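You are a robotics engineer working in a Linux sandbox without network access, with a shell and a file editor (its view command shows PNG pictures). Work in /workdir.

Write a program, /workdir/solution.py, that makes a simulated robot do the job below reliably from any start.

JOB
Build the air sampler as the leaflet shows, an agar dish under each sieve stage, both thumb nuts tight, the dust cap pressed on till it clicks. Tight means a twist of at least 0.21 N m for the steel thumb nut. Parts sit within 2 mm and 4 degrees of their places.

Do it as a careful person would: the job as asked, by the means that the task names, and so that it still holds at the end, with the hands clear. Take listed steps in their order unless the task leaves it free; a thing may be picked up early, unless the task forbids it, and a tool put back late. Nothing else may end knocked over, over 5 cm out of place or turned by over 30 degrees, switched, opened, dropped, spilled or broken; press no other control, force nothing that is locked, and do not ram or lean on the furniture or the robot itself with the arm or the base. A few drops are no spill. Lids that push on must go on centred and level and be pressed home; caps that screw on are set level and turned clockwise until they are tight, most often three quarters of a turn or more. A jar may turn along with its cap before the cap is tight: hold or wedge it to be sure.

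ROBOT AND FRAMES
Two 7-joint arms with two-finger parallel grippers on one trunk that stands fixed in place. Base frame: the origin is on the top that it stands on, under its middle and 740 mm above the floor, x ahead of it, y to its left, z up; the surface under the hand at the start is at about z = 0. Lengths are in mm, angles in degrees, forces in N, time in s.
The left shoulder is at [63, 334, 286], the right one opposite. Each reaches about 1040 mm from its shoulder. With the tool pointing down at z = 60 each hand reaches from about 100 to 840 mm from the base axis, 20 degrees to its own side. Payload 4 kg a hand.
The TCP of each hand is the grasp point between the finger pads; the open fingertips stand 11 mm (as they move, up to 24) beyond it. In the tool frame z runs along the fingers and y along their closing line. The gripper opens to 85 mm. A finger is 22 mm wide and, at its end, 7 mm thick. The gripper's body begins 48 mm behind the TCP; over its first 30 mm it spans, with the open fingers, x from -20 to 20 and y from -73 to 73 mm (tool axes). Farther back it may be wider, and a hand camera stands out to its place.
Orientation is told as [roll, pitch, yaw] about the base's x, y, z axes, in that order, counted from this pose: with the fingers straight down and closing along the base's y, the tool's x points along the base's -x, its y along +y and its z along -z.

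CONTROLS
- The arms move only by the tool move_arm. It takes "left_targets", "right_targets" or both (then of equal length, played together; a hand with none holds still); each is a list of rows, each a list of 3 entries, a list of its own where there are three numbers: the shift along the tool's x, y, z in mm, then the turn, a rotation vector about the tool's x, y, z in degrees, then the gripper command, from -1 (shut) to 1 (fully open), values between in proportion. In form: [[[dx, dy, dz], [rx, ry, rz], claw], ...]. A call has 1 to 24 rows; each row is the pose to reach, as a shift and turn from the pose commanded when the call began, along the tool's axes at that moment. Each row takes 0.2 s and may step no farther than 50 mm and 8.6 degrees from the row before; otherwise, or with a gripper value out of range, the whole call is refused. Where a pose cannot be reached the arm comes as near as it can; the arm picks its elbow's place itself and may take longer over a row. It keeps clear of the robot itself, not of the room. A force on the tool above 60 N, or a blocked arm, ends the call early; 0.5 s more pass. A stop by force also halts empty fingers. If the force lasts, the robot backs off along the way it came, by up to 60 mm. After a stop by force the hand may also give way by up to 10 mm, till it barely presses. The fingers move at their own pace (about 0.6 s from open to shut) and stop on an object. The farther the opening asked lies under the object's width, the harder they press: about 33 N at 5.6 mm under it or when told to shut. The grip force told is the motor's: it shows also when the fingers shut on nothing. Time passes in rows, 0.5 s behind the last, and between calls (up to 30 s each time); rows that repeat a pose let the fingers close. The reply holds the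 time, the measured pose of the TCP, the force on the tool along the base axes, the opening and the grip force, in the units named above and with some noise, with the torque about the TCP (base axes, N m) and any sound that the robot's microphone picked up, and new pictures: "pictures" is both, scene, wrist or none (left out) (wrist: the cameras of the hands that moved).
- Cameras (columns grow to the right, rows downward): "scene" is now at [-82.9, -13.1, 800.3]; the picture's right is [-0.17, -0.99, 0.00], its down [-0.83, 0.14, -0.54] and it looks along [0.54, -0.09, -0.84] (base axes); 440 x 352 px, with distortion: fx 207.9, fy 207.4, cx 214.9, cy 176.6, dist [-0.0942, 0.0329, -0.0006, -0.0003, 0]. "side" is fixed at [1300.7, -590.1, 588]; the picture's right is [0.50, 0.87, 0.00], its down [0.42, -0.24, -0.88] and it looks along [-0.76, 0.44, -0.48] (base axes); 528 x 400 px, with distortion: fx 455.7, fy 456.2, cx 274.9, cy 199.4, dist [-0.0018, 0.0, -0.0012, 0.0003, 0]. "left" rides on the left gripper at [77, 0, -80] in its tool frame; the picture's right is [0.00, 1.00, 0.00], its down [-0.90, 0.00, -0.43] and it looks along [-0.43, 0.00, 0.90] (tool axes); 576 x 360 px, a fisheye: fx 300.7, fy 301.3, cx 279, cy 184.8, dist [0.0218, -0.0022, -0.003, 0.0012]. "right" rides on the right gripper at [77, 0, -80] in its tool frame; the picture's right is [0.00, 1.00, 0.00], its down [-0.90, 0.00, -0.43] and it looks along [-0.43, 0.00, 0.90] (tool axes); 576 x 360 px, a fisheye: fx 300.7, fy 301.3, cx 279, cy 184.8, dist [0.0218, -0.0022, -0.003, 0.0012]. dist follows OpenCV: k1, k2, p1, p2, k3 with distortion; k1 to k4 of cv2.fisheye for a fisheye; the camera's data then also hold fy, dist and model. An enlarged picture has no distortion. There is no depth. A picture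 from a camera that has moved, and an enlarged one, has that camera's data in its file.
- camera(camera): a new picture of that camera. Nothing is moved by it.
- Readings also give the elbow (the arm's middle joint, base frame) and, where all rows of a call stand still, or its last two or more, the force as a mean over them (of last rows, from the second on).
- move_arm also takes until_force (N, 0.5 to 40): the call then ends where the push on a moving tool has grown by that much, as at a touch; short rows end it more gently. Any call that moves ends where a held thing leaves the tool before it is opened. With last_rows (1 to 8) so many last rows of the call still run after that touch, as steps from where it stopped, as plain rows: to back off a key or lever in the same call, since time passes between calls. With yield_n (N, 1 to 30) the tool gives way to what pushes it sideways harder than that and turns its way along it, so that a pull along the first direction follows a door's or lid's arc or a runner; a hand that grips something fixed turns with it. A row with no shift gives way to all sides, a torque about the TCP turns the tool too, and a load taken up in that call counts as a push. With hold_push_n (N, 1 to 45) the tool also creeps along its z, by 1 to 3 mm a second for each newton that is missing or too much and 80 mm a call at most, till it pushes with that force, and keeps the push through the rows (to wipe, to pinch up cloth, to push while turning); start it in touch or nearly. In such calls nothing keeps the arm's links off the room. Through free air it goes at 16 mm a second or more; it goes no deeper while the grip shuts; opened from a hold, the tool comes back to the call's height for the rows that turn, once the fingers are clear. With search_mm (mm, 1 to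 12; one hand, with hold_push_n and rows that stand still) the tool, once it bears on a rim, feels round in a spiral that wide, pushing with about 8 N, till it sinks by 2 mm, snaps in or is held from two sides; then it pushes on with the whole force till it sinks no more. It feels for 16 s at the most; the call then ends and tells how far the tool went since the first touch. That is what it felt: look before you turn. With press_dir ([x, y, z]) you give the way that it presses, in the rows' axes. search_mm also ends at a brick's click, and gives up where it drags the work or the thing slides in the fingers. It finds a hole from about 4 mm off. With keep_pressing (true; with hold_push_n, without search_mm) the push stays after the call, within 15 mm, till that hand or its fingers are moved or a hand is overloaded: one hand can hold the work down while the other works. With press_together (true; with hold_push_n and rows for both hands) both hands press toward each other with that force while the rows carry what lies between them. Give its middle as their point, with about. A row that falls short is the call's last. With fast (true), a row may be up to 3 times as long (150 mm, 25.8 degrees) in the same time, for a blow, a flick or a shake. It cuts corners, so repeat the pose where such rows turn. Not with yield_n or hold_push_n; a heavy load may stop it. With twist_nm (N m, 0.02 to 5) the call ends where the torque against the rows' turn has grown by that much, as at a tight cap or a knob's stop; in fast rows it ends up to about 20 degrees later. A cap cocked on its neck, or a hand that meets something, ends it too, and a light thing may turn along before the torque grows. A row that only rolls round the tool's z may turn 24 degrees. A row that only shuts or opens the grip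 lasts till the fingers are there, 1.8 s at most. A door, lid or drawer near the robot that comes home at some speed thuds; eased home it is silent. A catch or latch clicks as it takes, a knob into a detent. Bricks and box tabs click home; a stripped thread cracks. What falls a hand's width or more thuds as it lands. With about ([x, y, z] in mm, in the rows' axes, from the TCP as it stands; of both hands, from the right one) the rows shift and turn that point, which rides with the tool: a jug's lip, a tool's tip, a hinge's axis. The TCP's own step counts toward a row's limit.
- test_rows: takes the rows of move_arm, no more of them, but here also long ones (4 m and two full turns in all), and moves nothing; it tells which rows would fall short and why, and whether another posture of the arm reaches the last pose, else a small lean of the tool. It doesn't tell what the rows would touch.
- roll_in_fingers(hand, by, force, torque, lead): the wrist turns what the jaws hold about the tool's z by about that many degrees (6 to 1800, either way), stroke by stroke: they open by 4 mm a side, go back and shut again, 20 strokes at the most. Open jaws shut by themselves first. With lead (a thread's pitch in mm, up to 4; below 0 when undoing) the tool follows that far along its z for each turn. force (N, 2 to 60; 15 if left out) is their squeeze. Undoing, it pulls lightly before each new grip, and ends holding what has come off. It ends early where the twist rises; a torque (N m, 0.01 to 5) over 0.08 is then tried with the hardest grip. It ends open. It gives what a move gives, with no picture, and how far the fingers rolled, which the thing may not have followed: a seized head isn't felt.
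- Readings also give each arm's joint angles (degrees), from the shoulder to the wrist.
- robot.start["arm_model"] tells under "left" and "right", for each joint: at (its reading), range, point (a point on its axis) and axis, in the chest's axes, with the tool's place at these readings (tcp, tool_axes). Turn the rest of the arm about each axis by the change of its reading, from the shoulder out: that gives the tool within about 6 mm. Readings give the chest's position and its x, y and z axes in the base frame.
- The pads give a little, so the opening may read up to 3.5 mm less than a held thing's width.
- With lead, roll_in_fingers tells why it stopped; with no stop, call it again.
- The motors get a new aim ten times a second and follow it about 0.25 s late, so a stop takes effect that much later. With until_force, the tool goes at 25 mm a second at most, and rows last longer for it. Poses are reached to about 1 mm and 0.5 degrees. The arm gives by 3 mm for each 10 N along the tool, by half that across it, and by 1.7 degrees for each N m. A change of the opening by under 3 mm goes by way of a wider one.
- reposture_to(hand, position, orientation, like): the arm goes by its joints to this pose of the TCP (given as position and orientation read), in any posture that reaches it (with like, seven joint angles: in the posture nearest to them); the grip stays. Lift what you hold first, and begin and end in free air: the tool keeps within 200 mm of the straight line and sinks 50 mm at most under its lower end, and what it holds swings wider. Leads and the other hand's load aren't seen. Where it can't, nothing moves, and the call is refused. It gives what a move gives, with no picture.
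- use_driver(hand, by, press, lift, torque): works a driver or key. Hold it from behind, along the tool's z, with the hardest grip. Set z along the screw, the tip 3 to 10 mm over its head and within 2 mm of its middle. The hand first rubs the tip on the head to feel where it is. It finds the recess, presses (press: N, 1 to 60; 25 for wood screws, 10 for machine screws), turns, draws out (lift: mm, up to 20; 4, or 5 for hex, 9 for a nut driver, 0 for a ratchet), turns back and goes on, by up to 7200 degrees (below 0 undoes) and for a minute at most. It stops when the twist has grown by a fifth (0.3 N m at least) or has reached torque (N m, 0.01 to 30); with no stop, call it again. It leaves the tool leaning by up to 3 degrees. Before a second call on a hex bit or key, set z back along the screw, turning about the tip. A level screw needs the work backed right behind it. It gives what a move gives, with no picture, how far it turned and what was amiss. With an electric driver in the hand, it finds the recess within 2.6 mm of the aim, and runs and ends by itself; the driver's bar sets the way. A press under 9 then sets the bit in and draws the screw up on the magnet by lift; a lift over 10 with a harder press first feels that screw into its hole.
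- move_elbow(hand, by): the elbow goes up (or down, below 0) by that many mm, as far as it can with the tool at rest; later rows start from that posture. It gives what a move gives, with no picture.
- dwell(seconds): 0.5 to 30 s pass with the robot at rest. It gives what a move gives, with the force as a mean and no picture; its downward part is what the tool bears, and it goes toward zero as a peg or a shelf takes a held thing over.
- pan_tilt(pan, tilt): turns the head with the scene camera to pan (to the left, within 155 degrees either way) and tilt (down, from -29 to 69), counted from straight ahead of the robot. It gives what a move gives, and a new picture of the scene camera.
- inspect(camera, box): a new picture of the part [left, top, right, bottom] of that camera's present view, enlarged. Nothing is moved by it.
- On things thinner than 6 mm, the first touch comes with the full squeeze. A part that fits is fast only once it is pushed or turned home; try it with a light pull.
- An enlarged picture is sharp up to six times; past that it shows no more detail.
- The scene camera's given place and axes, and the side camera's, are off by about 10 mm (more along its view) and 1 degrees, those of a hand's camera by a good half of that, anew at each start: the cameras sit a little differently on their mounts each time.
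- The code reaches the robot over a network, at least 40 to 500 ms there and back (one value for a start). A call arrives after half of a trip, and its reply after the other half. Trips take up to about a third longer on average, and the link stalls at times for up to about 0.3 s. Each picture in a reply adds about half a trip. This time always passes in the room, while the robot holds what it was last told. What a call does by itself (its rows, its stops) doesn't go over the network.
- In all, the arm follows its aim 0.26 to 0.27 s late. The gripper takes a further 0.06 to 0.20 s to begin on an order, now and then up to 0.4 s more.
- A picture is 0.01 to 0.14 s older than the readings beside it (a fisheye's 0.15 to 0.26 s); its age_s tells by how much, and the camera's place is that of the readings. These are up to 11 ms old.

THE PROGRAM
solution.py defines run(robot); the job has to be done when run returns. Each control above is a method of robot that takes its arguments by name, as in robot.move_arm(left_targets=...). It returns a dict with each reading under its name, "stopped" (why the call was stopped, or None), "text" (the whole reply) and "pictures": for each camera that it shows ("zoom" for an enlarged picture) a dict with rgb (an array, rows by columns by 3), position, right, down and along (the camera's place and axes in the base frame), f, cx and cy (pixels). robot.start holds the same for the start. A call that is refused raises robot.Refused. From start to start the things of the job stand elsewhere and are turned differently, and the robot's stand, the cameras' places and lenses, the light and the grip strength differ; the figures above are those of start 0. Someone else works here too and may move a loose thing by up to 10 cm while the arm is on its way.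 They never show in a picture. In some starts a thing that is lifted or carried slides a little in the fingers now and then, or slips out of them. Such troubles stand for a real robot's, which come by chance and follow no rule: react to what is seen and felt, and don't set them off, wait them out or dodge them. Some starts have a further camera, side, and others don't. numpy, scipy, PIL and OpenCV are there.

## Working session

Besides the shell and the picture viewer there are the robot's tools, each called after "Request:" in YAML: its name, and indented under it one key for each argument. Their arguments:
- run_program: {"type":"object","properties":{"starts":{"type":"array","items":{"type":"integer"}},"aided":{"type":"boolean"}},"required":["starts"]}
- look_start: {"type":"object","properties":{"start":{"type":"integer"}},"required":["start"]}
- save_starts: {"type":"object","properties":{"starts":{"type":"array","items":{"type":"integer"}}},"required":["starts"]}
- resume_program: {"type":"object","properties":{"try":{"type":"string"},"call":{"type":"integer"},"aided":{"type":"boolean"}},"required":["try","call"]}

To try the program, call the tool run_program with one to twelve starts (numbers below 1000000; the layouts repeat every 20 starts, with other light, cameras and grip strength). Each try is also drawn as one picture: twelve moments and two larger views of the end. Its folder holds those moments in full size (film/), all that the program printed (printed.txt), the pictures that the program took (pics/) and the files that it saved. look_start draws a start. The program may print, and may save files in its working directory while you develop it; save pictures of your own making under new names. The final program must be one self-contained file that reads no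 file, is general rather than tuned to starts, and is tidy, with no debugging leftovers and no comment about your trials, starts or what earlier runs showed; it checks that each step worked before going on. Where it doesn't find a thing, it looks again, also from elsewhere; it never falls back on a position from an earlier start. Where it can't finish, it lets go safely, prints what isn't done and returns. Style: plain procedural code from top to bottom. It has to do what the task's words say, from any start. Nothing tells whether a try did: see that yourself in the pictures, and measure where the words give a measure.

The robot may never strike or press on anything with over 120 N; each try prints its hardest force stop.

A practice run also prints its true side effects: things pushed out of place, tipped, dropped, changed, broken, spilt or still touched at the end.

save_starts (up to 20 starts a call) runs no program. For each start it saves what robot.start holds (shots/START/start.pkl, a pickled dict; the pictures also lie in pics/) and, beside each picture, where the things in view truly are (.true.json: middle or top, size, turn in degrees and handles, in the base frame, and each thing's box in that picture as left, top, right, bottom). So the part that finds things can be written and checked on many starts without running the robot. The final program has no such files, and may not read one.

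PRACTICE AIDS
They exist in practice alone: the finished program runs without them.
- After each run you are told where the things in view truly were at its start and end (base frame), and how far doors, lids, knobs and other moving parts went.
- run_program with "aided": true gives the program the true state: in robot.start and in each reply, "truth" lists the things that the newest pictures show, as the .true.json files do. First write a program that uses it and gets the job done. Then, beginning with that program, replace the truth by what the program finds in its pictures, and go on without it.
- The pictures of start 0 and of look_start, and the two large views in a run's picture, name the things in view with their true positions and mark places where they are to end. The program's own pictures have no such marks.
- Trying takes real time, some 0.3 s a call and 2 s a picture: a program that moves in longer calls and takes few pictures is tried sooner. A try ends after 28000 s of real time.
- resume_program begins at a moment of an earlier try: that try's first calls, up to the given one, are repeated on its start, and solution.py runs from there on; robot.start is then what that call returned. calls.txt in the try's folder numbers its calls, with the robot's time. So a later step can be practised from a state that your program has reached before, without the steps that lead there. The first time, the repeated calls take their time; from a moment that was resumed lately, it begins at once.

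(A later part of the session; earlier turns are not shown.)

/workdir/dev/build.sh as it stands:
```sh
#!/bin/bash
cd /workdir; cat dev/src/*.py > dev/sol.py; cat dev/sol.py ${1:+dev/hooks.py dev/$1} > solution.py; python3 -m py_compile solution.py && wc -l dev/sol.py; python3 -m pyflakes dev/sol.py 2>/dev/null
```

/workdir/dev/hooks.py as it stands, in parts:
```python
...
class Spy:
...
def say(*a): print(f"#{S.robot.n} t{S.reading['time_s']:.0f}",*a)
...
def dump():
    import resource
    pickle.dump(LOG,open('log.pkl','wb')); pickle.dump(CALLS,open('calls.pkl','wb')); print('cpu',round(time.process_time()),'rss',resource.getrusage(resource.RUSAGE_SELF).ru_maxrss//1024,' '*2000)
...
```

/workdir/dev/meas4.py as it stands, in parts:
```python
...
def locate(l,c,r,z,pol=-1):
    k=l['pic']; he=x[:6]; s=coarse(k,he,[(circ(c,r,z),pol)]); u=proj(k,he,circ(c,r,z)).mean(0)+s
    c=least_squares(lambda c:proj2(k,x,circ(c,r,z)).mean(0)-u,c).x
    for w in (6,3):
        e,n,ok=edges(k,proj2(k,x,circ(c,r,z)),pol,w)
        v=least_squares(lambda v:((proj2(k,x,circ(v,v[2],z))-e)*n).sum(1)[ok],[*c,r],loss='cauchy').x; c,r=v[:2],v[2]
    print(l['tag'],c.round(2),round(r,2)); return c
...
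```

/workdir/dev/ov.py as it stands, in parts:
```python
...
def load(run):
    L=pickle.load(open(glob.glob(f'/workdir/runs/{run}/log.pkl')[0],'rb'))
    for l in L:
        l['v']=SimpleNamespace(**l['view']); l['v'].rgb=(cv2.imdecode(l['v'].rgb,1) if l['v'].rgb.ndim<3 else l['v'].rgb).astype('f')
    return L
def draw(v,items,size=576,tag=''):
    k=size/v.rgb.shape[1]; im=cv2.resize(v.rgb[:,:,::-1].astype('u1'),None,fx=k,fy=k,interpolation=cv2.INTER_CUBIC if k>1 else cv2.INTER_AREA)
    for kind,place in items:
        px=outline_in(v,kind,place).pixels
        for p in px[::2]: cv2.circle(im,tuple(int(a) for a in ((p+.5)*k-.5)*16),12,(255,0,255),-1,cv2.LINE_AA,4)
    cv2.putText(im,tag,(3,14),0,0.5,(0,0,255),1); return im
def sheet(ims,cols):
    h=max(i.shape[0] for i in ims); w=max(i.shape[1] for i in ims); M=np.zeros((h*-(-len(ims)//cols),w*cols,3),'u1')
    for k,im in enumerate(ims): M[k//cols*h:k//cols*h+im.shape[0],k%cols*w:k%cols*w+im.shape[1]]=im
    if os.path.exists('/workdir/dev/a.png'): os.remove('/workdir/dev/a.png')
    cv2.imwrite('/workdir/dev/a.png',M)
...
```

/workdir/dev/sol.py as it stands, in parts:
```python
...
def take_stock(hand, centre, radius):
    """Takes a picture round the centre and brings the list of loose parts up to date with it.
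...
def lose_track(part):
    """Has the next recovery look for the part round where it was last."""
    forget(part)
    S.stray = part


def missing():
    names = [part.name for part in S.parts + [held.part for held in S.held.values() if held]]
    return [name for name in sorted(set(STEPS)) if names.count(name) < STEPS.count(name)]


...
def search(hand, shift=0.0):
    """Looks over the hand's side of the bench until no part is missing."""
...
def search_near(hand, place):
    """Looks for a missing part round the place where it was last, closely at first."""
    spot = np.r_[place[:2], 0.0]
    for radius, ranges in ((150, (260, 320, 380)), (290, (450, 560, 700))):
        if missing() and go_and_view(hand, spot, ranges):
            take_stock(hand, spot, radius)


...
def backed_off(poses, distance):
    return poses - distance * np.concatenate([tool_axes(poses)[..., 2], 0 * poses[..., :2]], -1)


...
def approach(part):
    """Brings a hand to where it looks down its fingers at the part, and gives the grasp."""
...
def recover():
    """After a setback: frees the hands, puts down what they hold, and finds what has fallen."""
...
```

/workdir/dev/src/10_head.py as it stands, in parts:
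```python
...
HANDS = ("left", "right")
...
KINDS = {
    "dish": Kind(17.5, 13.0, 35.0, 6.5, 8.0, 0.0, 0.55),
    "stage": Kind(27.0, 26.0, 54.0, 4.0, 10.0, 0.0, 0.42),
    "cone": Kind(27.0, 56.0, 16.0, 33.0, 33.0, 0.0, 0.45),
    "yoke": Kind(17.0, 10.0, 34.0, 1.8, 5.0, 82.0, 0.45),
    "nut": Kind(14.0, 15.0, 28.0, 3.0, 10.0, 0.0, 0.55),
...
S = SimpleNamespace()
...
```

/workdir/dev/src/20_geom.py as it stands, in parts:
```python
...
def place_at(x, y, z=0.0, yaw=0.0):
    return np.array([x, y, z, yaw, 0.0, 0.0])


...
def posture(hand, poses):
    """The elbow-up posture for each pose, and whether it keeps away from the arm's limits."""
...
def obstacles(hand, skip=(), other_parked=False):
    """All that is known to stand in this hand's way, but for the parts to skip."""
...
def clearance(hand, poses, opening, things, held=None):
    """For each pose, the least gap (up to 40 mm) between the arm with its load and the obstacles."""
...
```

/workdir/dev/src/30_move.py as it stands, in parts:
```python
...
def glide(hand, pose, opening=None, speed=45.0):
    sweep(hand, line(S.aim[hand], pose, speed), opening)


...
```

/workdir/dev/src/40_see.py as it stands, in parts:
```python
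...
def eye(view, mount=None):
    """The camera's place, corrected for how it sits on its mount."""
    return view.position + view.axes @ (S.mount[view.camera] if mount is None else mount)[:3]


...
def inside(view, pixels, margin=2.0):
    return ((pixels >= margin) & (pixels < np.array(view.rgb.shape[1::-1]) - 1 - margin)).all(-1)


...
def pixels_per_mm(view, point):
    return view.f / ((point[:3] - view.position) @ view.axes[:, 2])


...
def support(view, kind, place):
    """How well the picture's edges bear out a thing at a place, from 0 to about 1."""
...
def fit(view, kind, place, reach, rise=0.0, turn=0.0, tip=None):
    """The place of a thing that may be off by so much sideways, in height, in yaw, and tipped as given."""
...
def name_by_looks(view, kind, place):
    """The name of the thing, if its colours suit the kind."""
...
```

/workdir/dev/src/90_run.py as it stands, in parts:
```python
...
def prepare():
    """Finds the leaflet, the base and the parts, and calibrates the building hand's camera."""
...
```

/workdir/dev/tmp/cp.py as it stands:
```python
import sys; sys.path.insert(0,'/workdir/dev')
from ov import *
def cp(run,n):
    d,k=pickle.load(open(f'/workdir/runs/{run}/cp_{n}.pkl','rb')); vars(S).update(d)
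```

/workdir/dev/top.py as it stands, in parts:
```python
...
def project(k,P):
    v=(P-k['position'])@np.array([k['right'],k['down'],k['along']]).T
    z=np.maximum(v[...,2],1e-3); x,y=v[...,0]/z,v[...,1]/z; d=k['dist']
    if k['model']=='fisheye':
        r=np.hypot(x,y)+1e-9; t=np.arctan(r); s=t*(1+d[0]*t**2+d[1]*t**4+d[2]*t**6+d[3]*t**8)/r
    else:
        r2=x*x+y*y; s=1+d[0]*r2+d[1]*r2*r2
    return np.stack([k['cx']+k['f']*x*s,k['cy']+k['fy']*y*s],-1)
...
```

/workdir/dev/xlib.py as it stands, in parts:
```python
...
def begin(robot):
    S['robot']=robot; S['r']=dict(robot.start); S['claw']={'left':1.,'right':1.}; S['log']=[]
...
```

```bash
cd /workdir/dev; ls -la ../runs/03[12]*/log.pkl | awk '{print $5,$9}'; sed -n '/#288 t820/,+22p' ../runs/032_start113/printed.txt | sed -E 's/ +/ /g' | cut -c1-230; grep -A6 "#150 t495" ../runs/032_start133/printed.txt | sed -E 's/ +/ /g' | cut -c1-230;  sed -n '/#338 t915/,+24p' ../runs/032_start138/printed.txt | sed -E 's/ +/ /g' | cut -c1-200
```

```text
33653068 ../runs/031_start100/log.pkl
37869661 ../runs/031_start101/log.pkl
33553123 ../runs/031_start102/log.pkl
36352591 ../runs/031_start103/log.pkl
32212952 ../runs/031_start104/log.pkl
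35074134 ../runs/031_start105/log.pkl
32594915 ../runs/031_start106/log.pkl
30203905 ../runs/031_start108/log.pkl
39565363 ../runs/031_start109/log.pkl
32249706 ../runs/031_start110/log.pkl
35425456 ../runs/031_start111/log.pkl
35737640 ../runs/032_start112/log.pkl
31715836 ../runs/032_start113/log.pkl
35282265 ../runs/032_start114/log.pkl
32669670 ../runs/032_start115/log.pkl
34744057 ../runs/032_start116/log.pkl
32263443 ../runs/032_start117/log.pkl
38237993 ../runs/032_start118/log.pkl
37850916 ../runs/032_start119/log.pkl
40777049 ../runs/032_start133/log.pkl
 #288 t820.2 move_elbow {'hand': 'left', 'by': 46.384599103007304} stop: p [188.1, -284.1, 145.4] F [-0.1, -0.1, 1.2] T [-0.02, 0.02, 0.0] w 85.0 
#288 t820 APPROACH orange left [ 187. -283. 30. 60. 0.] open 62 skew 0 CRAMPED merit 12.8
#289 t820 stock left [ 187. -283.] 125 15 missing 
#291 t827 locate orange True [ 187.67 -282.38 0. 0. ] sup 0.74 true- [0.33 0.38 0. 0. ]
#292 t828 settle err [0.33 0.58 0.27 0.1 0. ]
 #293 t830.8 move_arm {'until_force': 7.0} stop: stopped in row 9 (left hand): the force on the tool changed by as much as w p [188.4, -281.7, 44.0] F [-0.7, -0.2, 0.2] T [0.03, -0.01, 0.01] w 61.9 
the fingers met something on the way to the orange
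#293 t831 CHECKPOINT RECOVER
#296 t844 APPROACH orange left [ 188. -282. 30. 60. 0.] open 62 skew 0 CRAMPED merit 12.9
#297 t844 stock left [ 188. -282.] 125 15 missing 
#299 t850 locate orange True [ 188.04 -281.53 0. 0. ] sup 0.75 true- [-0.04 -0.47 0. 0. ]
#300 t852 settle err [-0.64 -0.47 0.67 -0.3 0.1 ]
 #301 t854.4 move_arm {'until_force': 7.0} stop: stopped in row 9 (left hand): the force on the tool changed by as much as w p [189.4, -282.1, 43.7] F [-0.8, -0.8, 1.6] T [0.08, -0.02, 0.05] w 62.1 
the fingers met something on the way to the orange
#301 t854 CHECKPOINT RECOVER
#304 t869 APPROACH orange left [ 188. -282. 30. 60. 0.] open 62 skew 0 CRAMPED merit 12.9
#305 t869 stock left [ 188. -282.] 125 15 missing 
#307 t875 locate orange True [ 187.81 -281.79 0. 0. ] sup 0.75 true- [ 0.19 -0.21 0. 0. ]
#309 t880 settle err [-0.61 -0.11 -0.43 0.2 0. ]
 #310 t882.6 move_arm {'until_force': 7.0} stop: stopped in row 9 (left hand): the force on the tool changed by as much as w p [186.4, -281.8, 44.1] F [-0.3, 0.0, 1.1] T [0.04, -0.07, -0.01] w 62.1 
the fingers met something on the way to the orange
#310 t883 CHECKPOINT RECOVER
#313 t898 APPROACH orange left [ 188. -282. 30. 60. 0.] open 62 skew 0 CRAMPED merit 12.8
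#150 t495 APPROACH green left [ 101. -208. 30. 30. 0.] open 62 skew 0 CRAMPED merit 12.2
#151 t495 stock left [ 101. -208.] 125 15 missing 
#153 t502 locate green True [ 101.57 -208.98 0. 0. ] sup 0.63 true- [-0.57 -0.02 0. 0. ]
#154 t504 settle err [-0.17 1.18 -1.23 0.3 0.1 ]
 #155 t506.4 move_arm {'until_force': 7.0} stop: stopped in row 8 (left hand): the force on the tool changed by as much as w p [102.3, -209.9, 42.3] F [-0.5, 0.3, -0.4] T [0.0, 0.04, -0.02] w 62.5 
the fingers met something on the way to the green
#155 t506 CHECKPOINT RECOVER
#338 t915 APPROACH nut left [120. -5. 35. 140. -8.] open 36 skew 0 CRAMPED merit 10.1
#339 t915 stock left [120. -5.] 125 15 missing 
#341 t923 locate nut False [118.75 -5.16 0. 0. ] sup 0.34 true- [0.25 1.16 0.5 0. ]
the nut is not where it was
#341 t923 CHECKPOINT RECOVER
#347 t937 FALLEN nut guess [119. -5. 0.] nut found [118.49 -6.16 0. 0. 0. 0. ] score 0.38 margin -0.17 true- [0.51 2.16 0.5 0. ]
#347 t937 FALLEN nut guess [119. -5. 0.] lying nut found [ 62.86 -53.7 0. 285.44 0. 0. ] score 0.02 margin -0.33 true- [56.14 49.7 -5.85 0. ]
#347 t937 FALLEN nut guess [119. -5. 0.] upturned nut found [118.93 -4.81 0. 0. 0. 0. ] score 0.28 margin -0.22 true- [0.07 0.81 0.55 0. ]
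#349 t946 stock left [119. -5.] 150 15 missing []
#351 t986 APPROACH nut left [119. -5. 35. 145. -8.] open 36 skew 0 CRAMPED merit 10.1
#352 t986 stock left [119. -5.] 125 15 missing 
#354 t994 locate nut False [118.75 -5.16 0. 0. ] sup 0.3 true- [0.25 1.16 0.5 0. ]
the nut is not where it was
#354 t994 CHECKPOINT RECOVER
 #360 t1011.0 move_elbow {'hand': 'left', 'by': 67.58954743726554} stop: p [168.6, -17.0, 245.9] F [-0.5, 0.1, -1.1] T [-0.03, 0.04, 0.05] w 85.2 
#361 t1011 FALLEN nut guess [119. -5. 0.] nut found [120.52 -5.52 0. 0. 0. 0. ] score 0.38 margin -0.17 true- [-1.52 1.52 0.5 0. ]
#361 t1011 FALLEN nut guess [119. -5. 0.] lying nut found [121.25 -8.65 0. 275.88 0. 0. ] score 0.16 margin -0.19 true- [-2.25 4.65 -5.85 0. ]
#361 t1011 FALLEN nut guess [119. -5. 0.] upturned nut found [120.79 -5.53 0. 0. 0. 0. ] score 0.28 margin -0.22 true- [-1.79 1.53 0.55 0. ]
#363 t1023 stock left [119. -5.] 150 15 missing []
#365 t1062 APPROACH nut left [119. -6. 35. 145. -8.] open 36 skew 0 CRAMPED merit 10.1
#366 t1062 stock left [119. -6.] 125 15 missing 
#368 t1070 locate nut False [118.75 -5.16 0. 0. ] sup 0.28 true- [0.25 1.16 0.5 0. ]
the nut is not where it was
#368 t1070 CHECKPOINT RECOVER
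 #374 t1086.7 move_elbow {'hand': 'left', 'by': 92.93509390070471} stop: p [167.2, -18.2, 245.2] F [0.2, -0.8, -0.2] T [-0.02, -0.01, -0.03] w 85.3 
```

```bash
cd /workdir/dev/tmp; cat > v9.py <<'E'
from cp import *
cp('032_start113',293); S.fallen=[]
L=load('032_start113'); ims=[]
for l in L:
    if l['n'] in (289,291):
        v=l['v']; S.mount[v.camera]=l['mount']; ims.append(draw(v,[('stage',place_at(187.7,-282.4))],560,str(l['n'])))
sheet(ims,2)
hand='left'; part=[p for p in S.parts if p.name=='orange'][0]
things=obstacles(hand,[part]); print(S.base,S.mount['left'], S.aim['right'])
for z in (60,50,44,40,30):
    pose=np.array([188,-282,z,60,0.]); each=np.array([clearance(hand,pose[None],62,t[None])[0] for t in things]); o=np.argsort(each)[:3]
    print(z,[(each[i].round(1),things[i][[0,1,3,4,5,6,7]].round()) for i in o])
print([(p.name,p.place[:3].round()) for p in S.parts])
C=pickle.load(open('/workdir/runs/032_start113/calls.pkl','rb'))
for c in C:
    if c[0] in (292,293,301,310): print(c[0],c[3]['stopped'],{k:v for k,v in c[3].items() if k.startswith('left')}, posture('left',np.r_[c[3]['left_position'],60,0]).elbow, c[3]['right_elbow'])
E
python3 v9.py
```

```text
[ 184.42 -150.4     0.04   89.84    0.      0.  ] [ 2.42  1.89  3.06 -0.09 -0.11  0.23 -0.41] [ 248.7 -553.8  418.1  -49.8   -0.3]
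60 [(np.float64(13.7), array([  60., -330.,    0.,    0.,   75.,  200.,  345.])), (np.float64(14.7), array([ 184., -215.,    0.,    0.,    4.,  -50.,  184.])), (np.float64(14.9), array([ 184., -215.,    0.,    0.,    8.,  -50.,  166.]))]
50 [(np.float64(9.0), array([ 184., -215.,    0.,    0.,    4.,  -50.,  184.])), (np.float64(10.7), array([ 184., -215.,    0.,    0.,    8.,  -50.,  166.])), (np.float64(13.7), array([  60., -330.,    0.,    0.,   75.,  200.,  345.]))]
44 [(np.float64(5.0), array([ 184., -215.,    0.,    0.,    4.,  -50.,  184.])), (np.float64(10.7), array([ 184., -215.,    0.,    0.,    8.,  -50.,  166.])), (np.float64(13.7), array([  60., -330.,    0.,    0.,   75.,  200.,  345.]))]
40 [(np.float64(5.0), array([ 184., -215.,    0.,    0.,    4.,  -50.,  184.])), (np.float64(10.7), array([ 184., -215.,    0.,    0.,    8.,  -50.,  166.])), (np.float64(13.0), array([ 184., -150.,   95.,   50.,    0.,  -50.,    8.]))]
30 [(np.float64(5.0), array([ 184., -215.,    0.,    0.,    4.,  -50.,  184.])), (np.float64(7.5), array([ 184., -215.,    0.,    0.,    8.,  -50.,  166.])), (np.float64(8.1), array([ 184., -150.,   95.,   50.,    0.,  -50.,    8.]))]
[('yoke', array([ 40., 162.,   0.])), ('nut', array([338., -76.,   0.])), ('cone', array([ 390., -148.,    0.])), ('dish', array([ 184., -151.,   30.])), ('blue', array([ 184., -150.,   30.])), ('dish', array([ 184., -151.,   51.])), ('green', array([ 185., -151.,   51.])), ('dish', array([ 185., -150.,   72.])), ('red', array([ 241., -467.,    0.])), ('yellow', array([ 184., -150.,   72.])), ('dish', array([167., 343.,   0.])), ('cap', array([320.,  78.,   0.])), ('nut', array([273., -74.,   0.])), ('dish', array([ 184., -151.,   93.])), ('orange', array([ 188., -282.,    0.]))]
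292 None {'left_position': [188.0, -281.8, 58.6], 'left_orientation': [-0.1, 0.0, -119.9], 'left_contact_force': [0.3, -0.4, 0.6], 'left_torque': [0.05, 0.03, -0.02], 'left_gripper_width': 61.9, 'left_gripper_force': 0.1, 'left_joint angles': [84.1, 56.4, 13.5, 63.0, -12.9, 62.0, -130.5], 'left_elbow': [102.8, -18.4, 515.7], "left joints allow a turn about the tool's z of": [170.0, -60.0]} [131.64 -12.44 519.83] [33.0, -328.7, 705.5]
293 stopped in row 9 (left hand): the force on the tool changed by as much as was asked; the commanded pose now lies on the row's line, as far along as the tool got {'left_position': [188.4, -281.7, 44.0], 'left_orientation': [-0.1, 0.0, -119.9], 'left_contact_force': [-0.7, -0.2, 0.2], 'left_torque': [0.03, -0.01, 0.01], 'left_gripper_width': 61.9, 'left_gripper_force': 0.1, 'left_joint angles': [84.0, 57.6, 13.4, 63.5, -13.1, 60.4, -130.3], 'left_elbow': [106.1, -22.1, 508.5], "left joints allow a turn about the tool's z of": [170.0, -60.0]} [132.78 -16.74 513.04] [33.0, -328.7, 705.5]
301 stopped in row 9 (left hand): the force on the tool changed by as much as was asked; the commanded pose now lies on the row's line, as far along as the tool got {'left_position': [189.4, -282.1, 43.7], 'left_orientation': [0.1, 0.2, -120.3], 'left_contact_force': [-0.8, -0.8, 1.6], 'left_torque': [0.08, -0.02, 0.05], 'left_gripper_width': 62.1, 'left_gripper_force': 0.1, 'left_joint angles': [84.1, 57.7, 13.6, 63.3, -13.0, 60.5, -130.0], 'left_elbow': [103.5, -25.3, 513.4], "left joints allow a turn about the tool's z of": [170.0, -60.0]} [133.36 -17.03 512.41] [33.0, -328.7, 705.5]
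310 stopped in row 9 (left hand): the force on the tool changed by as much as was asked; the commanded pose now lies on the row's line, as far along as the tool got {'left_position': [186.4, -281.8, 44.1], 'left_orientation': [0.3, 0.0, -119.8], 'left_contact_force': [-0.3, 0.0, 1.1], 'left_torque': [0.04, -0.07, -0.01], 'left_gripper_width': 62.1, 'left_gripper_force': 0.1, 'left_joint angles': [84.6, 57.4, 13.9, 63.9, -13.2, 60.0, -130.5], 'left_elbow': [100.1, -22.0, 511.7], "left joints allow a turn about the tool's z of": [170.0, -60.0]} [131.65 -16.78 513.34] [33.0, -328.7, 705.5]
```

View /workdir/dev/a.png

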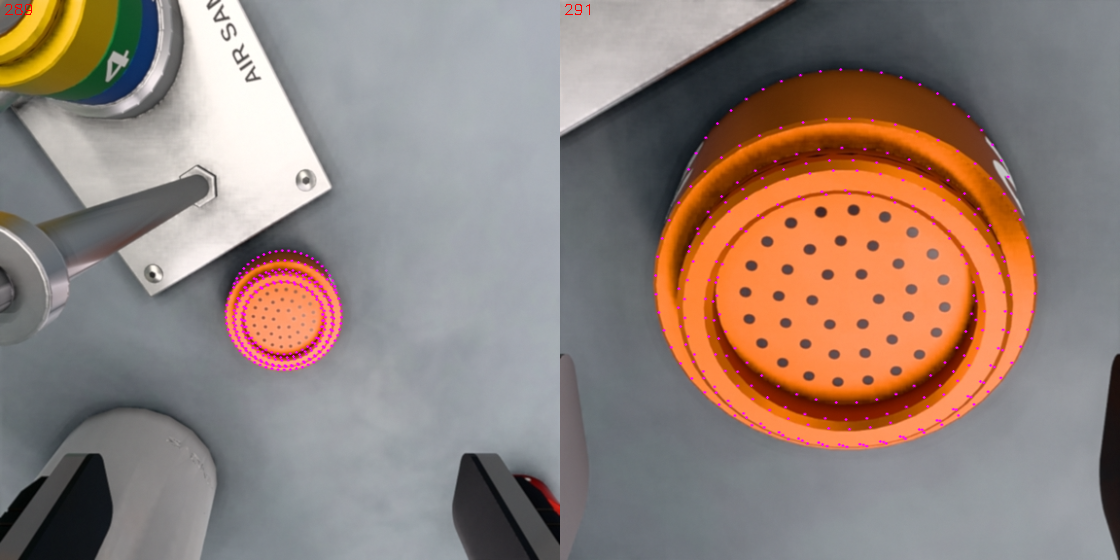

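```bash
cd /workdir/dev; cat > t_12.py <<'E'
def search_everywhere(name=None):
    for hand in sorted(HANDS,key=lambda h:h!=S.builder):
        if missing(): search(hand)
def run(robot):
    try:
        begin(Spy(robot)); prepare()
        print([(p.name,p.place[:2].round(),round(p.score,2)) for p in S.parts])
        if missing():
            search_near('left',np.array([365.,414,0])); print([(p.name,p.place[:2].round(),round(p.score,2)) for p in S.parts])
        for part in [p for p in S.parts if p.name=='nut']:
            try:
                grasp=approach(part); take_stock(grasp.hand,part.place,125); say('score',part.score)
                glide(grasp.hand,backed_off(grasp.pose,34),grasp.opening); locate(grasp.hand,part,6); lose_track(part); recover()
            except Setback as e: print(e); recover()
    except Exception: traceback.print_exc(file=__import__('sys').stdout)
    say('END'); dump()
E
./build.sh t_12.py
```

```text
1913 dev/sol.py
```

Request:
run_program:
  starts: [127,138]
  aided: true

```text
start 127: the program ran to its end; ended at 286 s after 108 calls; force stops 0; side effects: none; picture: runs/033_start127/film.png
truly, at the start (base frame, mm): agar dish middle [383.0, -64.0, 7.0], turned 138.0 degrees; blue sieve stage middle [247.0, -342.0, 13.0], turned -104.0 degrees; agar dish middle [316.0, -39.0, 7.0], turned -110.0 degrees; green sieve stage middle [355.0, -294.0, 13.0], turned -34.0 degrees; agar dish middle [267.0, 249.0, 7.0], turned 67.0 degrees; yellow sieve stage middle [258.0, -114.0, 13.0], turned 105.0 degrees; agar dish middle [260.0, 142.0, 7.0], turned 151.0 degrees; orange sieve stage middle [84.0, -136.0, 13.0], turned -3.0 degrees; agar dish middle [144.0, 518.0, 7.0], turned -166.0 degrees; red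 sieve stage middle [158.0, -232.0, 13.0], turned -5.0 degrees; inlet cone middle [365.0, 414.0, 28.0], turned -163.0 degrees; black yoke middle [59.0, 151.0, 5.0], turned -142.0 degrees; steel thumb nut middle [280.0, 438.0, 8.0], turned 153.0 degrees; steel thumb nut middle [172.0, 266.0, 8.0], turned 128.0 degrees; white dust cap middle [367.0, 149.0, 8.0], turned -128.0 degrees
truly, at the end (base frame, mm): agar dish middle [383.0, -64.0, 7.0], turned 138.0 degrees; blue sieve stage middle [247.0, -342.0, 13.0], turned -104.0 degrees; agar dish middle [316.0, -39.0, 7.0], turned -110.0 degrees; green sieve stage middle [355.0, -294.0, 13.0], turned -34.0 degrees; agar dish middle [267.0, 249.0, 7.0], turned 67.0 degrees; yellow sieve stage middle [258.0, -114.0, 13.0], turned 105.0 degrees; agar dish middle [260.0, 142.0, 7.0], turned 151.0 degrees; orange sieve stage middle [84.0, -136.0, 13.0], turned -3.0 degrees; agar dish middle [144.0, 518.0, 7.0], turned -166.0 degrees; red sieve stage middle [158.0, -232.0, 13.0], turned -5.0 degrees; inlet cone middle [365.0, 414.0, 28.0], turned -163.0 degrees; black yoke middle [59.0, 151.0, 5.0], turned -142.0 degrees; steel thumb nut middle [280.0, 438.0, 8.0], turned 153.0 degrees; steel thumb nut middle [172.0, 266.0, 8.0], turned 128.0 degrees; white dust cap middle [367.0, 149.0, 8.0], turned -128.0 degrees
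t286 FALLEN nut guess [281. 438.   0.] nut found [281.82 438.3    0.     0.     0.     0.  ] score 0.77 margin 0.22 true- [-1.82 -0.3   0.5   0.  ]
#108 t286 FALLEN nut guess [281. 438.   0.] lying nut found [284.45 438.51   0.    31.18   0.     0.  ] score 0.24 margin -0.11 true- [-4.45 -0.51 -5.85  0.  ]
#108 t286 FALLEN nut guess [281. 438.   0.] upturned nut found [281.67 438.54   0.     0.     0.     0.  ] score 0.54 margin 0.04 true- [-1.67 -0.54  0.55  0.  ]
#108 t286 END
cpu 47 rss 411

start 138: the program ran to its end; ended at 262 s after 95 calls; force stops 0; side effects: none; picture: runs/033_start138/film.png
truly, at the start (base frame, mm): agar dish middle [392.0, -40.0, 7.0], turned 143.0 degrees; blue sieve stage middle [362.0, -338.0, 13.0], turned -25.0 degrees; agar dish middle [358.0, 360.0, 7.0], turned -73.0 degrees; green sieve stage middle [78.0, -151.0, 13.0], turned 51.0 degrees; agar dish middle [308.0, 211.0, 7.0], turned 169.0 degrees; yellow sieve stage middle [233.0, -279.0, 13.0], turned -112.0 degrees; agar dish middle [323.0, 72.0, 7.0], turned -31.0 degrees; orange sieve stage middle [242.0, 87.0, 13.0], turned 158.0 degrees; agar dish middle [170.0, 390.0, 7.0], turned 112.0 degrees; red sieve stage middle [353.0, -234.0, 13.0], turned 20.0 degrees; inlet cone middle [271.0, -93.0, 28.0], turned 58.0 degrees; black yoke middle [126.0, 135.0, 5.0], turned 114.0 degrees; steel thumb nut middle [119.0, -4.0, 8.0], turned 1.0 degrees; steel thumb nut middle [5.0, 192.0, 8.0], turned 50.0 degrees; white dust cap middle [365.0, 160.0, 8.0], turned -115.0 degrees
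truly, at the end (base frame, mm): agar dish middle [392.0, -40.0, 7.0], turned 143.0 degrees; blue sieve stage middle [362.0, -338.0, 13.0], turned -25.0 degrees; agar dish middle [358.0, 360.0, 7.0], turned -73.0 degrees; green sieve stage middle [78.0, -151.0, 13.0], turned 51.0 degrees; agar dish middle [308.0, 211.0, 7.0], turned 169.0 degrees; yellow sieve stage middle [233.0, -279.0, 13.0], turned -112.0 degrees; agar dish middle [323.0, 72.0, 7.0], turned -31.0 degrees; orange sieve stage middle [242.0, 87.0, 13.0], turned 158.0 degrees; agar dish middle [170.0, 390.0, 7.0], turned 112.0 degrees; red sieve stage middle [353.0, -234.0, 13.0], turned 20.0 degrees; inlet cone middle [271.0, -93.0, 28.0], turned 58.0 degrees; black yoke middle [126.0, 135.0, 5.0], turned 114.0 degrees; steel thumb nut middle [119.0, -4.0, 8.0], turned 1.0 degrees; steel thumb nut middle [5.0, 192.0, 8.0], turned 50.0 degrees; white dust cap middle [365.0, 160.0, 8.0], turned -115.0 degrees; sampler leaflet middle [-206.0, -99.0, 133.0], turned 93.0 degrees
COVER
#95 t262 FALLEN nut guess [  6. 191.   0.] nut found [  5.   190.45   0.     0.     0.     0.  ] score 0.66 margin 0.11 true- [0.   1.55 0.5  0.  ]
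#95 t262 FALLEN nut guess [  6. 191.   0.] lying nut found [  9.74 187.7    0.   340.22   0.     0.  ] score 0.29 margin -0.06 true- [-4.74  4.3  -5.85  0.  ]
#95 t262 FALLEN nut guess [  6. 191.   0.] upturned nut found [  4.62 190.74   0.     0.     0.     0.  ] score 0.45 margin -0.05 true- [0.38 1.26 0.55 0.  ]
#95 t262 END
cpu 37 rss 409
```

```bash
cd /workdir/dev; for r in 127 138; do grep -v -E "move_elbow|stock.* 290" ../runs/033_start$r/printed.txt | sed -E 's/ +/ /g; s/np.float64//g; s/array//g' | cut -c1-900 | tail -22; done; cd tmp; cat > v10.py <<'E'
from cp import *
ims=[]
def crop(v,c,r):
    px=project(v,c); r=int(r*pixels_per_mm(v,c)); w=SimpleNamespace(**vars(v)); x0,y0=max(int(px[0])-r,0),max(int(px[1])-r,0); w.rgb=v.rgb[y0:y0+2*r,x0:x0+2*r]; w.middle=v.middle-[x0,y0]; return w
if __name__=='__main__':
  for run,kind,xy,r in (('033_start127','cone',(365,414),50),('033_start138','nut',(119,-4.5),26)):
    for l in load(run):
        v=l['v']; S.mount[v.camera]=l['mount']; p=place_at(*xy); c=p[:3]+[0,0,KINDS[kind].height/2]
        if l['why'] in('calibrate','find_base') or not inside(v,project(v,c),30): continue
        p=fit(v,kind,p,4); print(run,l['n'],l['why'],round(pixels_per_mm(v,c),1),p[:2],round(support(v,kind,p),2),name_by_looks(v,kind,p))
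        w=crop(v,c,r); ims+=[draw(w,[],230,str(l['n'])),draw(w,[(kind,p)],230)]
  sheet(ims[:24],8)
E
python3 v10.py
```

```text
#82 t226 CHECKPOINT prepared
[('orange', ([ 86., -136.]), (0.71)), ('dish', ([384., -65.]), (0.82)), ('green', ([ 356., -294.]), (0.69)), ('blue', ([ 248., -344.]), (0.64)), ('red', ([ 160., -233.]), (0.7)), ('yellow', ([ 258., -115.]), (0.68)), ('dish', ([267., 248.]), (0.78)), ('nut', ([173., 265.]), (0.77)), ('dish', ([316., -39.]), (0.75)), ('cap', ([368., 148.]), (0.79)), ('dish', ([262., 141.]), (0.76)), ('yoke', ([ 60., 150.]), (0.69)), ('dish', ([144., 516.]), (0.78)), ('nut', ([281., 438.]), (0.76)), ('nut', ([367., 416.]), (0.66))]
#84 t233 stock left [365. 414.] 150 15 missing []
[('orange', ([ 86., -136.]), (0.71)), ('dish', ([384., -65.]), (0.82)), ('green', ([ 356., -294.]), (0.69)), ('blue', ([ 248., -344.]), (0.64)), ('red', ([ 160., -233.]), (0.7)), ('yellow', ([ 258., -115.]), (0.68)), ('dish', ([267., 248.]), (0.78)), ('nut', ([173., 265.]), (0.77)), ('dish', ([316., -39.]), (0.75)), ('cap', ([368., 148.]), (0.79)), ('dish', ([262., 141.]), (0.76)), ('yoke', ([ 60., 150.]), (0.69)), ('dish', ([144., 516.]), (0.78)), ('nut', ([282., 438.]), (0.78)), ('cone', ([366., 414.]), (0.64))]
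#87 t247 APPROACH nut right [173. 265. 27. 10. 0.] open 44 skew 0 merit 19.4
#88 t247 stock right [173. 265.] 125 15 missing 
#88 t247 score 0.5781132281692534
#90 t250 locate nut True [173.62 265.07 0. 0. ] sup 0.51 true- [-1.62 0.93 0.5 0. ]
#90 t250 CHECKPOINT RECOVER
#97 t265 FALLEN nut guess [174. 265. 0.] nut found [173.2 265.63 0. 0. 0. 0. ] score 0.71 margin 0.16 true- [-1.2 0.37 0.5 0. ]
#97 t265 FALLEN nut guess [174. 265. 0.] lying nut found [174.73 268.49 0. 90.6 0. 0. ] score 0.23 margin -0.12 true- [-2.73 -2.49 -5.85 0. ]
#97 t265 FALLEN nut guess [174. 265. 0.] upturned nut found [173.05 265.46 0. 0. 0. 0. ] score 0.51 margin 0.01 true- [-1.05 0.54 0.55 0. ]
#98 t272 APPROACH nut right [282. 438. 29. 60. 16.] open 44 skew 0 merit 34.4
#99 t272 stock right [282. 438.] 125 15 missing 
#99 t272 score 0.7324482593517831
#101 t274 locate nut True [281.12 437.84 0. 0. ] sup 0.56 true- [-1.12 0.16 0.5 0. ]
#101 t274 CHECKPOINT RECOVER
#108 t286 FALLEN nut guess [281. 438. 0.] nut found [281.82 438.3 0. 0. 0. 0. ] score 0.77 margin 0.22 true- [-1.82 -0.3 0.5 0. ]
#108 t286 FALLEN nut guess [281. 438. 0.] lying nut found [284.45 438.51 0. 31.18 0. 0. ] score 0.24 margin -0.11 true- [-4.45 -0.51 -5.85 0. ]
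#108 t286 FALLEN nut guess [281. 438. 0.] upturned nut found [281.67 438.54 0. 0. 0. 0. ] score 0.54 margin 0.04 true- [-1.67 -0.54 0.55 0. ]
#108 t286 END
cpu 47 rss 411 
#29 t79 leaflet [-114. -84. 92.5]
#62 t166 calib right 6 [-0.57 3.95 -3.54 0.03 0.21 0.25 0.12] [185.39 -51.35 -0.01 90.12]
#66 t176 CHECKPOINT prepared
[('green', ([ 79., -152.]), (0.69)), ('nut', ([120., -5.]), (0.75)), ('dish', ([322., 71.]), (0.74)), ('yoke', ([126., 134.]), (0.62)), ('dish', ([307., 210.]), (0.71)), ('cap', ([365., 159.]), (0.78)), ('dish', ([392., -40.]), (0.74)), ('nut', ([ 6., 191.]), (0.77)), ('dish', ([172., 389.]), (0.76)), ('dish', ([357., 360.]), (0.75)), ('yellow', ([ 233., -280.]), (0.63)), ('blue', ([ 362., -339.]), (0.68)), ('orange', ([242., 86.]), (0.68)), ('red', ([ 353., -235.]), (0.68)), ('cone', ([271., -94.]), (0.63))]
#71 t196 APPROACH nut left [120. -5. 27. 180. 0.] open 36 skew 0 merit 6.1
#72 t196 stock left [120. -5.] 125 15 missing 
#72 t196 score 0.702603213063437
#74 t199 locate nut False [119.25 -4.66 0. 0. ] sup 0.01 true- [-0.25 0.66 0.5 0. ]
#74 t199 CHECKPOINT RECOVER
#81 t213 FALLEN nut guess [119. -5. 0.] nut found [119.07 -4.96 0. 0. 0. 0. ] score 0.67 margin 0.12 true- [-0.07 0.96 0.5 0. ]
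#81 t213 FALLEN nut guess [119. -5. 0.] lying nut found [88.8 62.51 0. -2.68 0. 0. ] score 0.21 margin -0.14 true- [ 30.2 -66.51 -5.85 0. ]
#81 t213 FALLEN nut guess [119. -5. 0.] upturned nut found [119.93 -2.46 1.52 0. 11.17 -2.97] score 0.42 margin -0.08 true- [-0.93 -1.54 -0.97 0. ]
#85 t236 APPROACH nut right [ 5. 191. 28. 140. 8.] open 44 skew 0 merit 26.9
#86 t236 stock right [ 6. 191.] 125 15 missing 
#86 t236 score 0.7181245237463224
#88 t238 locate nut True [ 5.61 190.96 0. 0. ] sup 0.53 true- [-0.61 1.04 0.5 0. ]
#88 t238 CHECKPOINT RECOVER
#95 t262 FALLEN nut guess [ 6. 191. 0.] nut found [ 5. 190.45 0. 0. 0. 0. ] score 0.66 margin 0.11 true- [0. 1.55 0.5 0. ]
#95 t262 FALLEN nut guess [ 6. 191. 0.] lying nut found [ 9.74 187.7 0. 340.22 0. 0. ] score 0.29 margin -0.06 true- [-4.74 4.3 -5.85 0. ]
#95 t262 FALLEN nut guess [ 6. 191. 0.] upturned nut found [ 4.62 190.74 0. 0. 0. 0. ] score 0.45 margin -0.05 true- [0.38 1.26 0.55 0. ]
#95 t262 END
cpu 37 rss 409 
033_start127 67 take_stock 0.9 [366.53 412.7 ] 0.64 cone
033_start127 71 take_stock 0.7 [367.44 412.61] 0.58 cone
033_start127 74 take_stock 0.9 [365.71 413.45] 0.56 cone
033_start127 78 take_stock 0.9 [364.34 412.13] 0.0 cone
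033_start127 84 take_stock 1.9 [366.34 414.36] 0.67 cone
033_start127 99 take_stock 2.4 [366.38 413.91] 0.67 cone
033_start127 108 find_stray 3.4 [366.3  414.27] 0.66 cone
033_start138 29 calibrate_close_up 4.5 [118.79  -5.24] 0.46 nut
033_start138 31 take_stock 0.9 [119.5   -5.35] 0.75 nut
033_start138 33 take_stock 0.9 [118.61  -5.35] 0.0 nut
033_start138 37 take_stock 0.7 [119.   -4.5] 0.0 nut
033_start138 64 take_stock 0.9 [119.    -5.84] 0.72 nut
033_start138 66 take_stock 0.9 [119.04  -5.81] 0.61 nut
033_start138 72 take_stock 2.1 [119.38  -4.8 ] 0.72 nut
033_start138 74 close_up 10.1 [117.9   -5.68] 0.01 nut
033_start138 78 find_stray 2.8 [119.04  -4.85] 0.73 nut
033_start138 81 find_stray 2.8 [119.1   -5.07] 0.6 nut
```

View /workdir/dev/a.png

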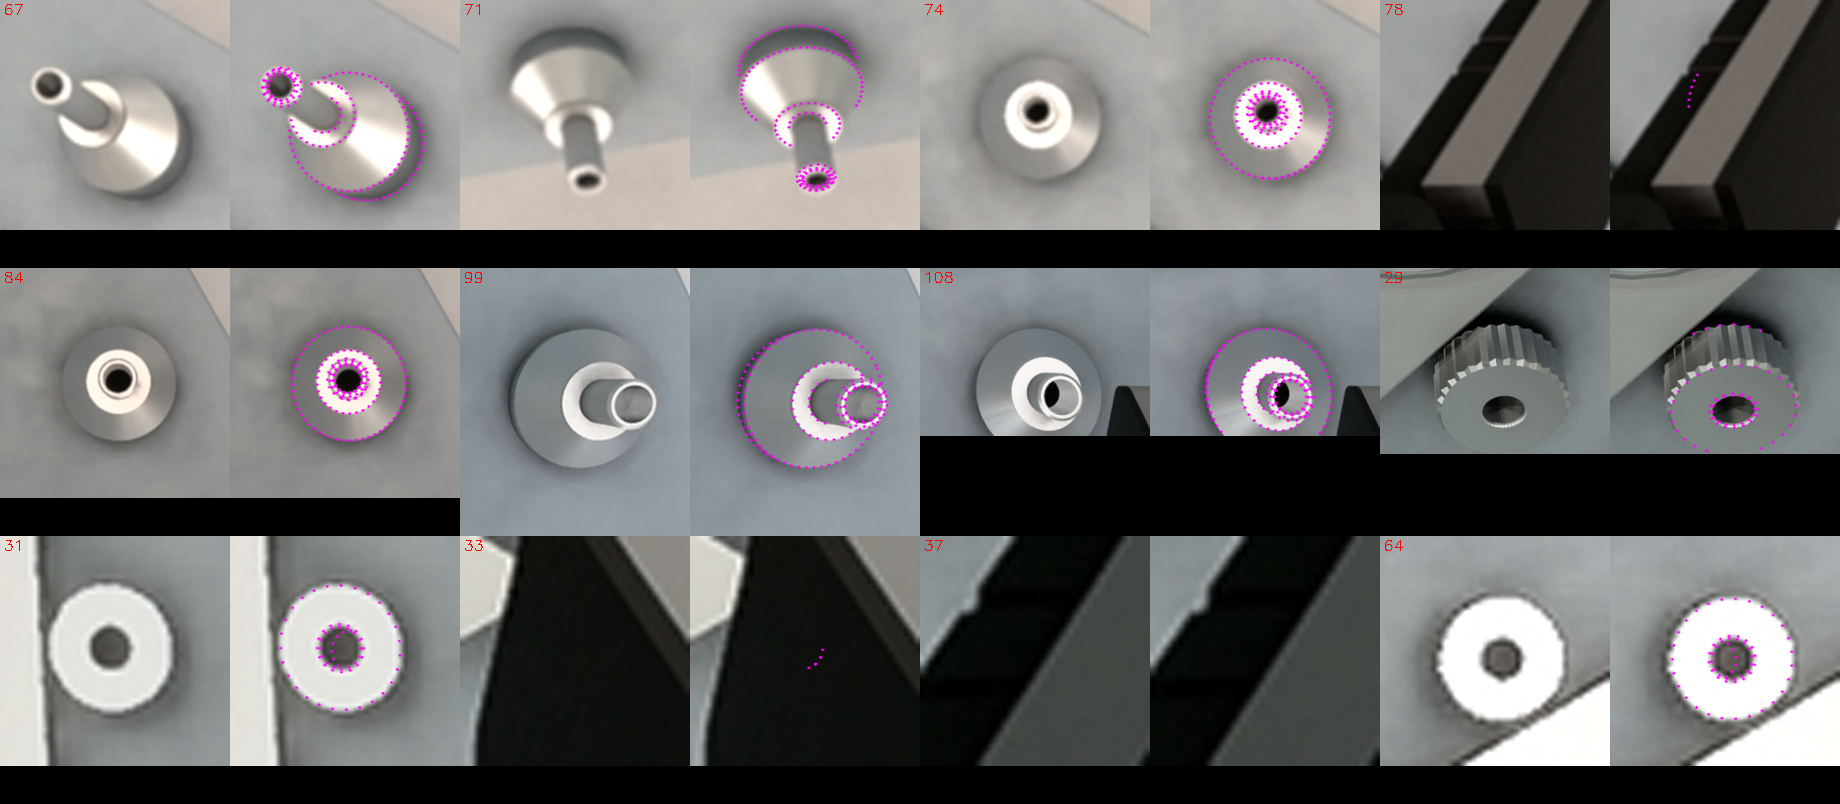

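```bash
cd /workdir/dev/tmp; cat > v11.py <<'E'
from v10 import *
for run,ns in (('033_start138',(72,74,88)),('032_start118',range(351,356)),('031_start110',(301,)),('033_start127',(90,))):
    for l in load(run):
        if l['n'] in ns:
            v=l['v']; S.mount[v.camera]=l['mount']; p=l.get('place',place_at(*l['target'][:2])); print(l['n'],support(v,'nut',p),eye(v))
            ims+=[draw(v,[('nut',p)]*(l['n'] in(72,74)),400,run[-3:]+' '+str(l['n']))]
sheet(ims[:8],4)
E
python3 v11.py
```

```text
72 0.6918140657289811 [ 44.64  -7.3  213.94]
74 0.008699961102806299 [ 46.64  -7.47 131.63]
88 0.5330118315760137 [-38.31 226.03 156.47]
352 0.681086883094037 [ 39.57  53.97 210.88]
354 0.4750551890280447 [ 47.52  46.46 131.22]
301 0.4504264637137819 [575.38 -18.55 134.35]
90 0.5070384486809969 [259.16 275.11 133.68]
```

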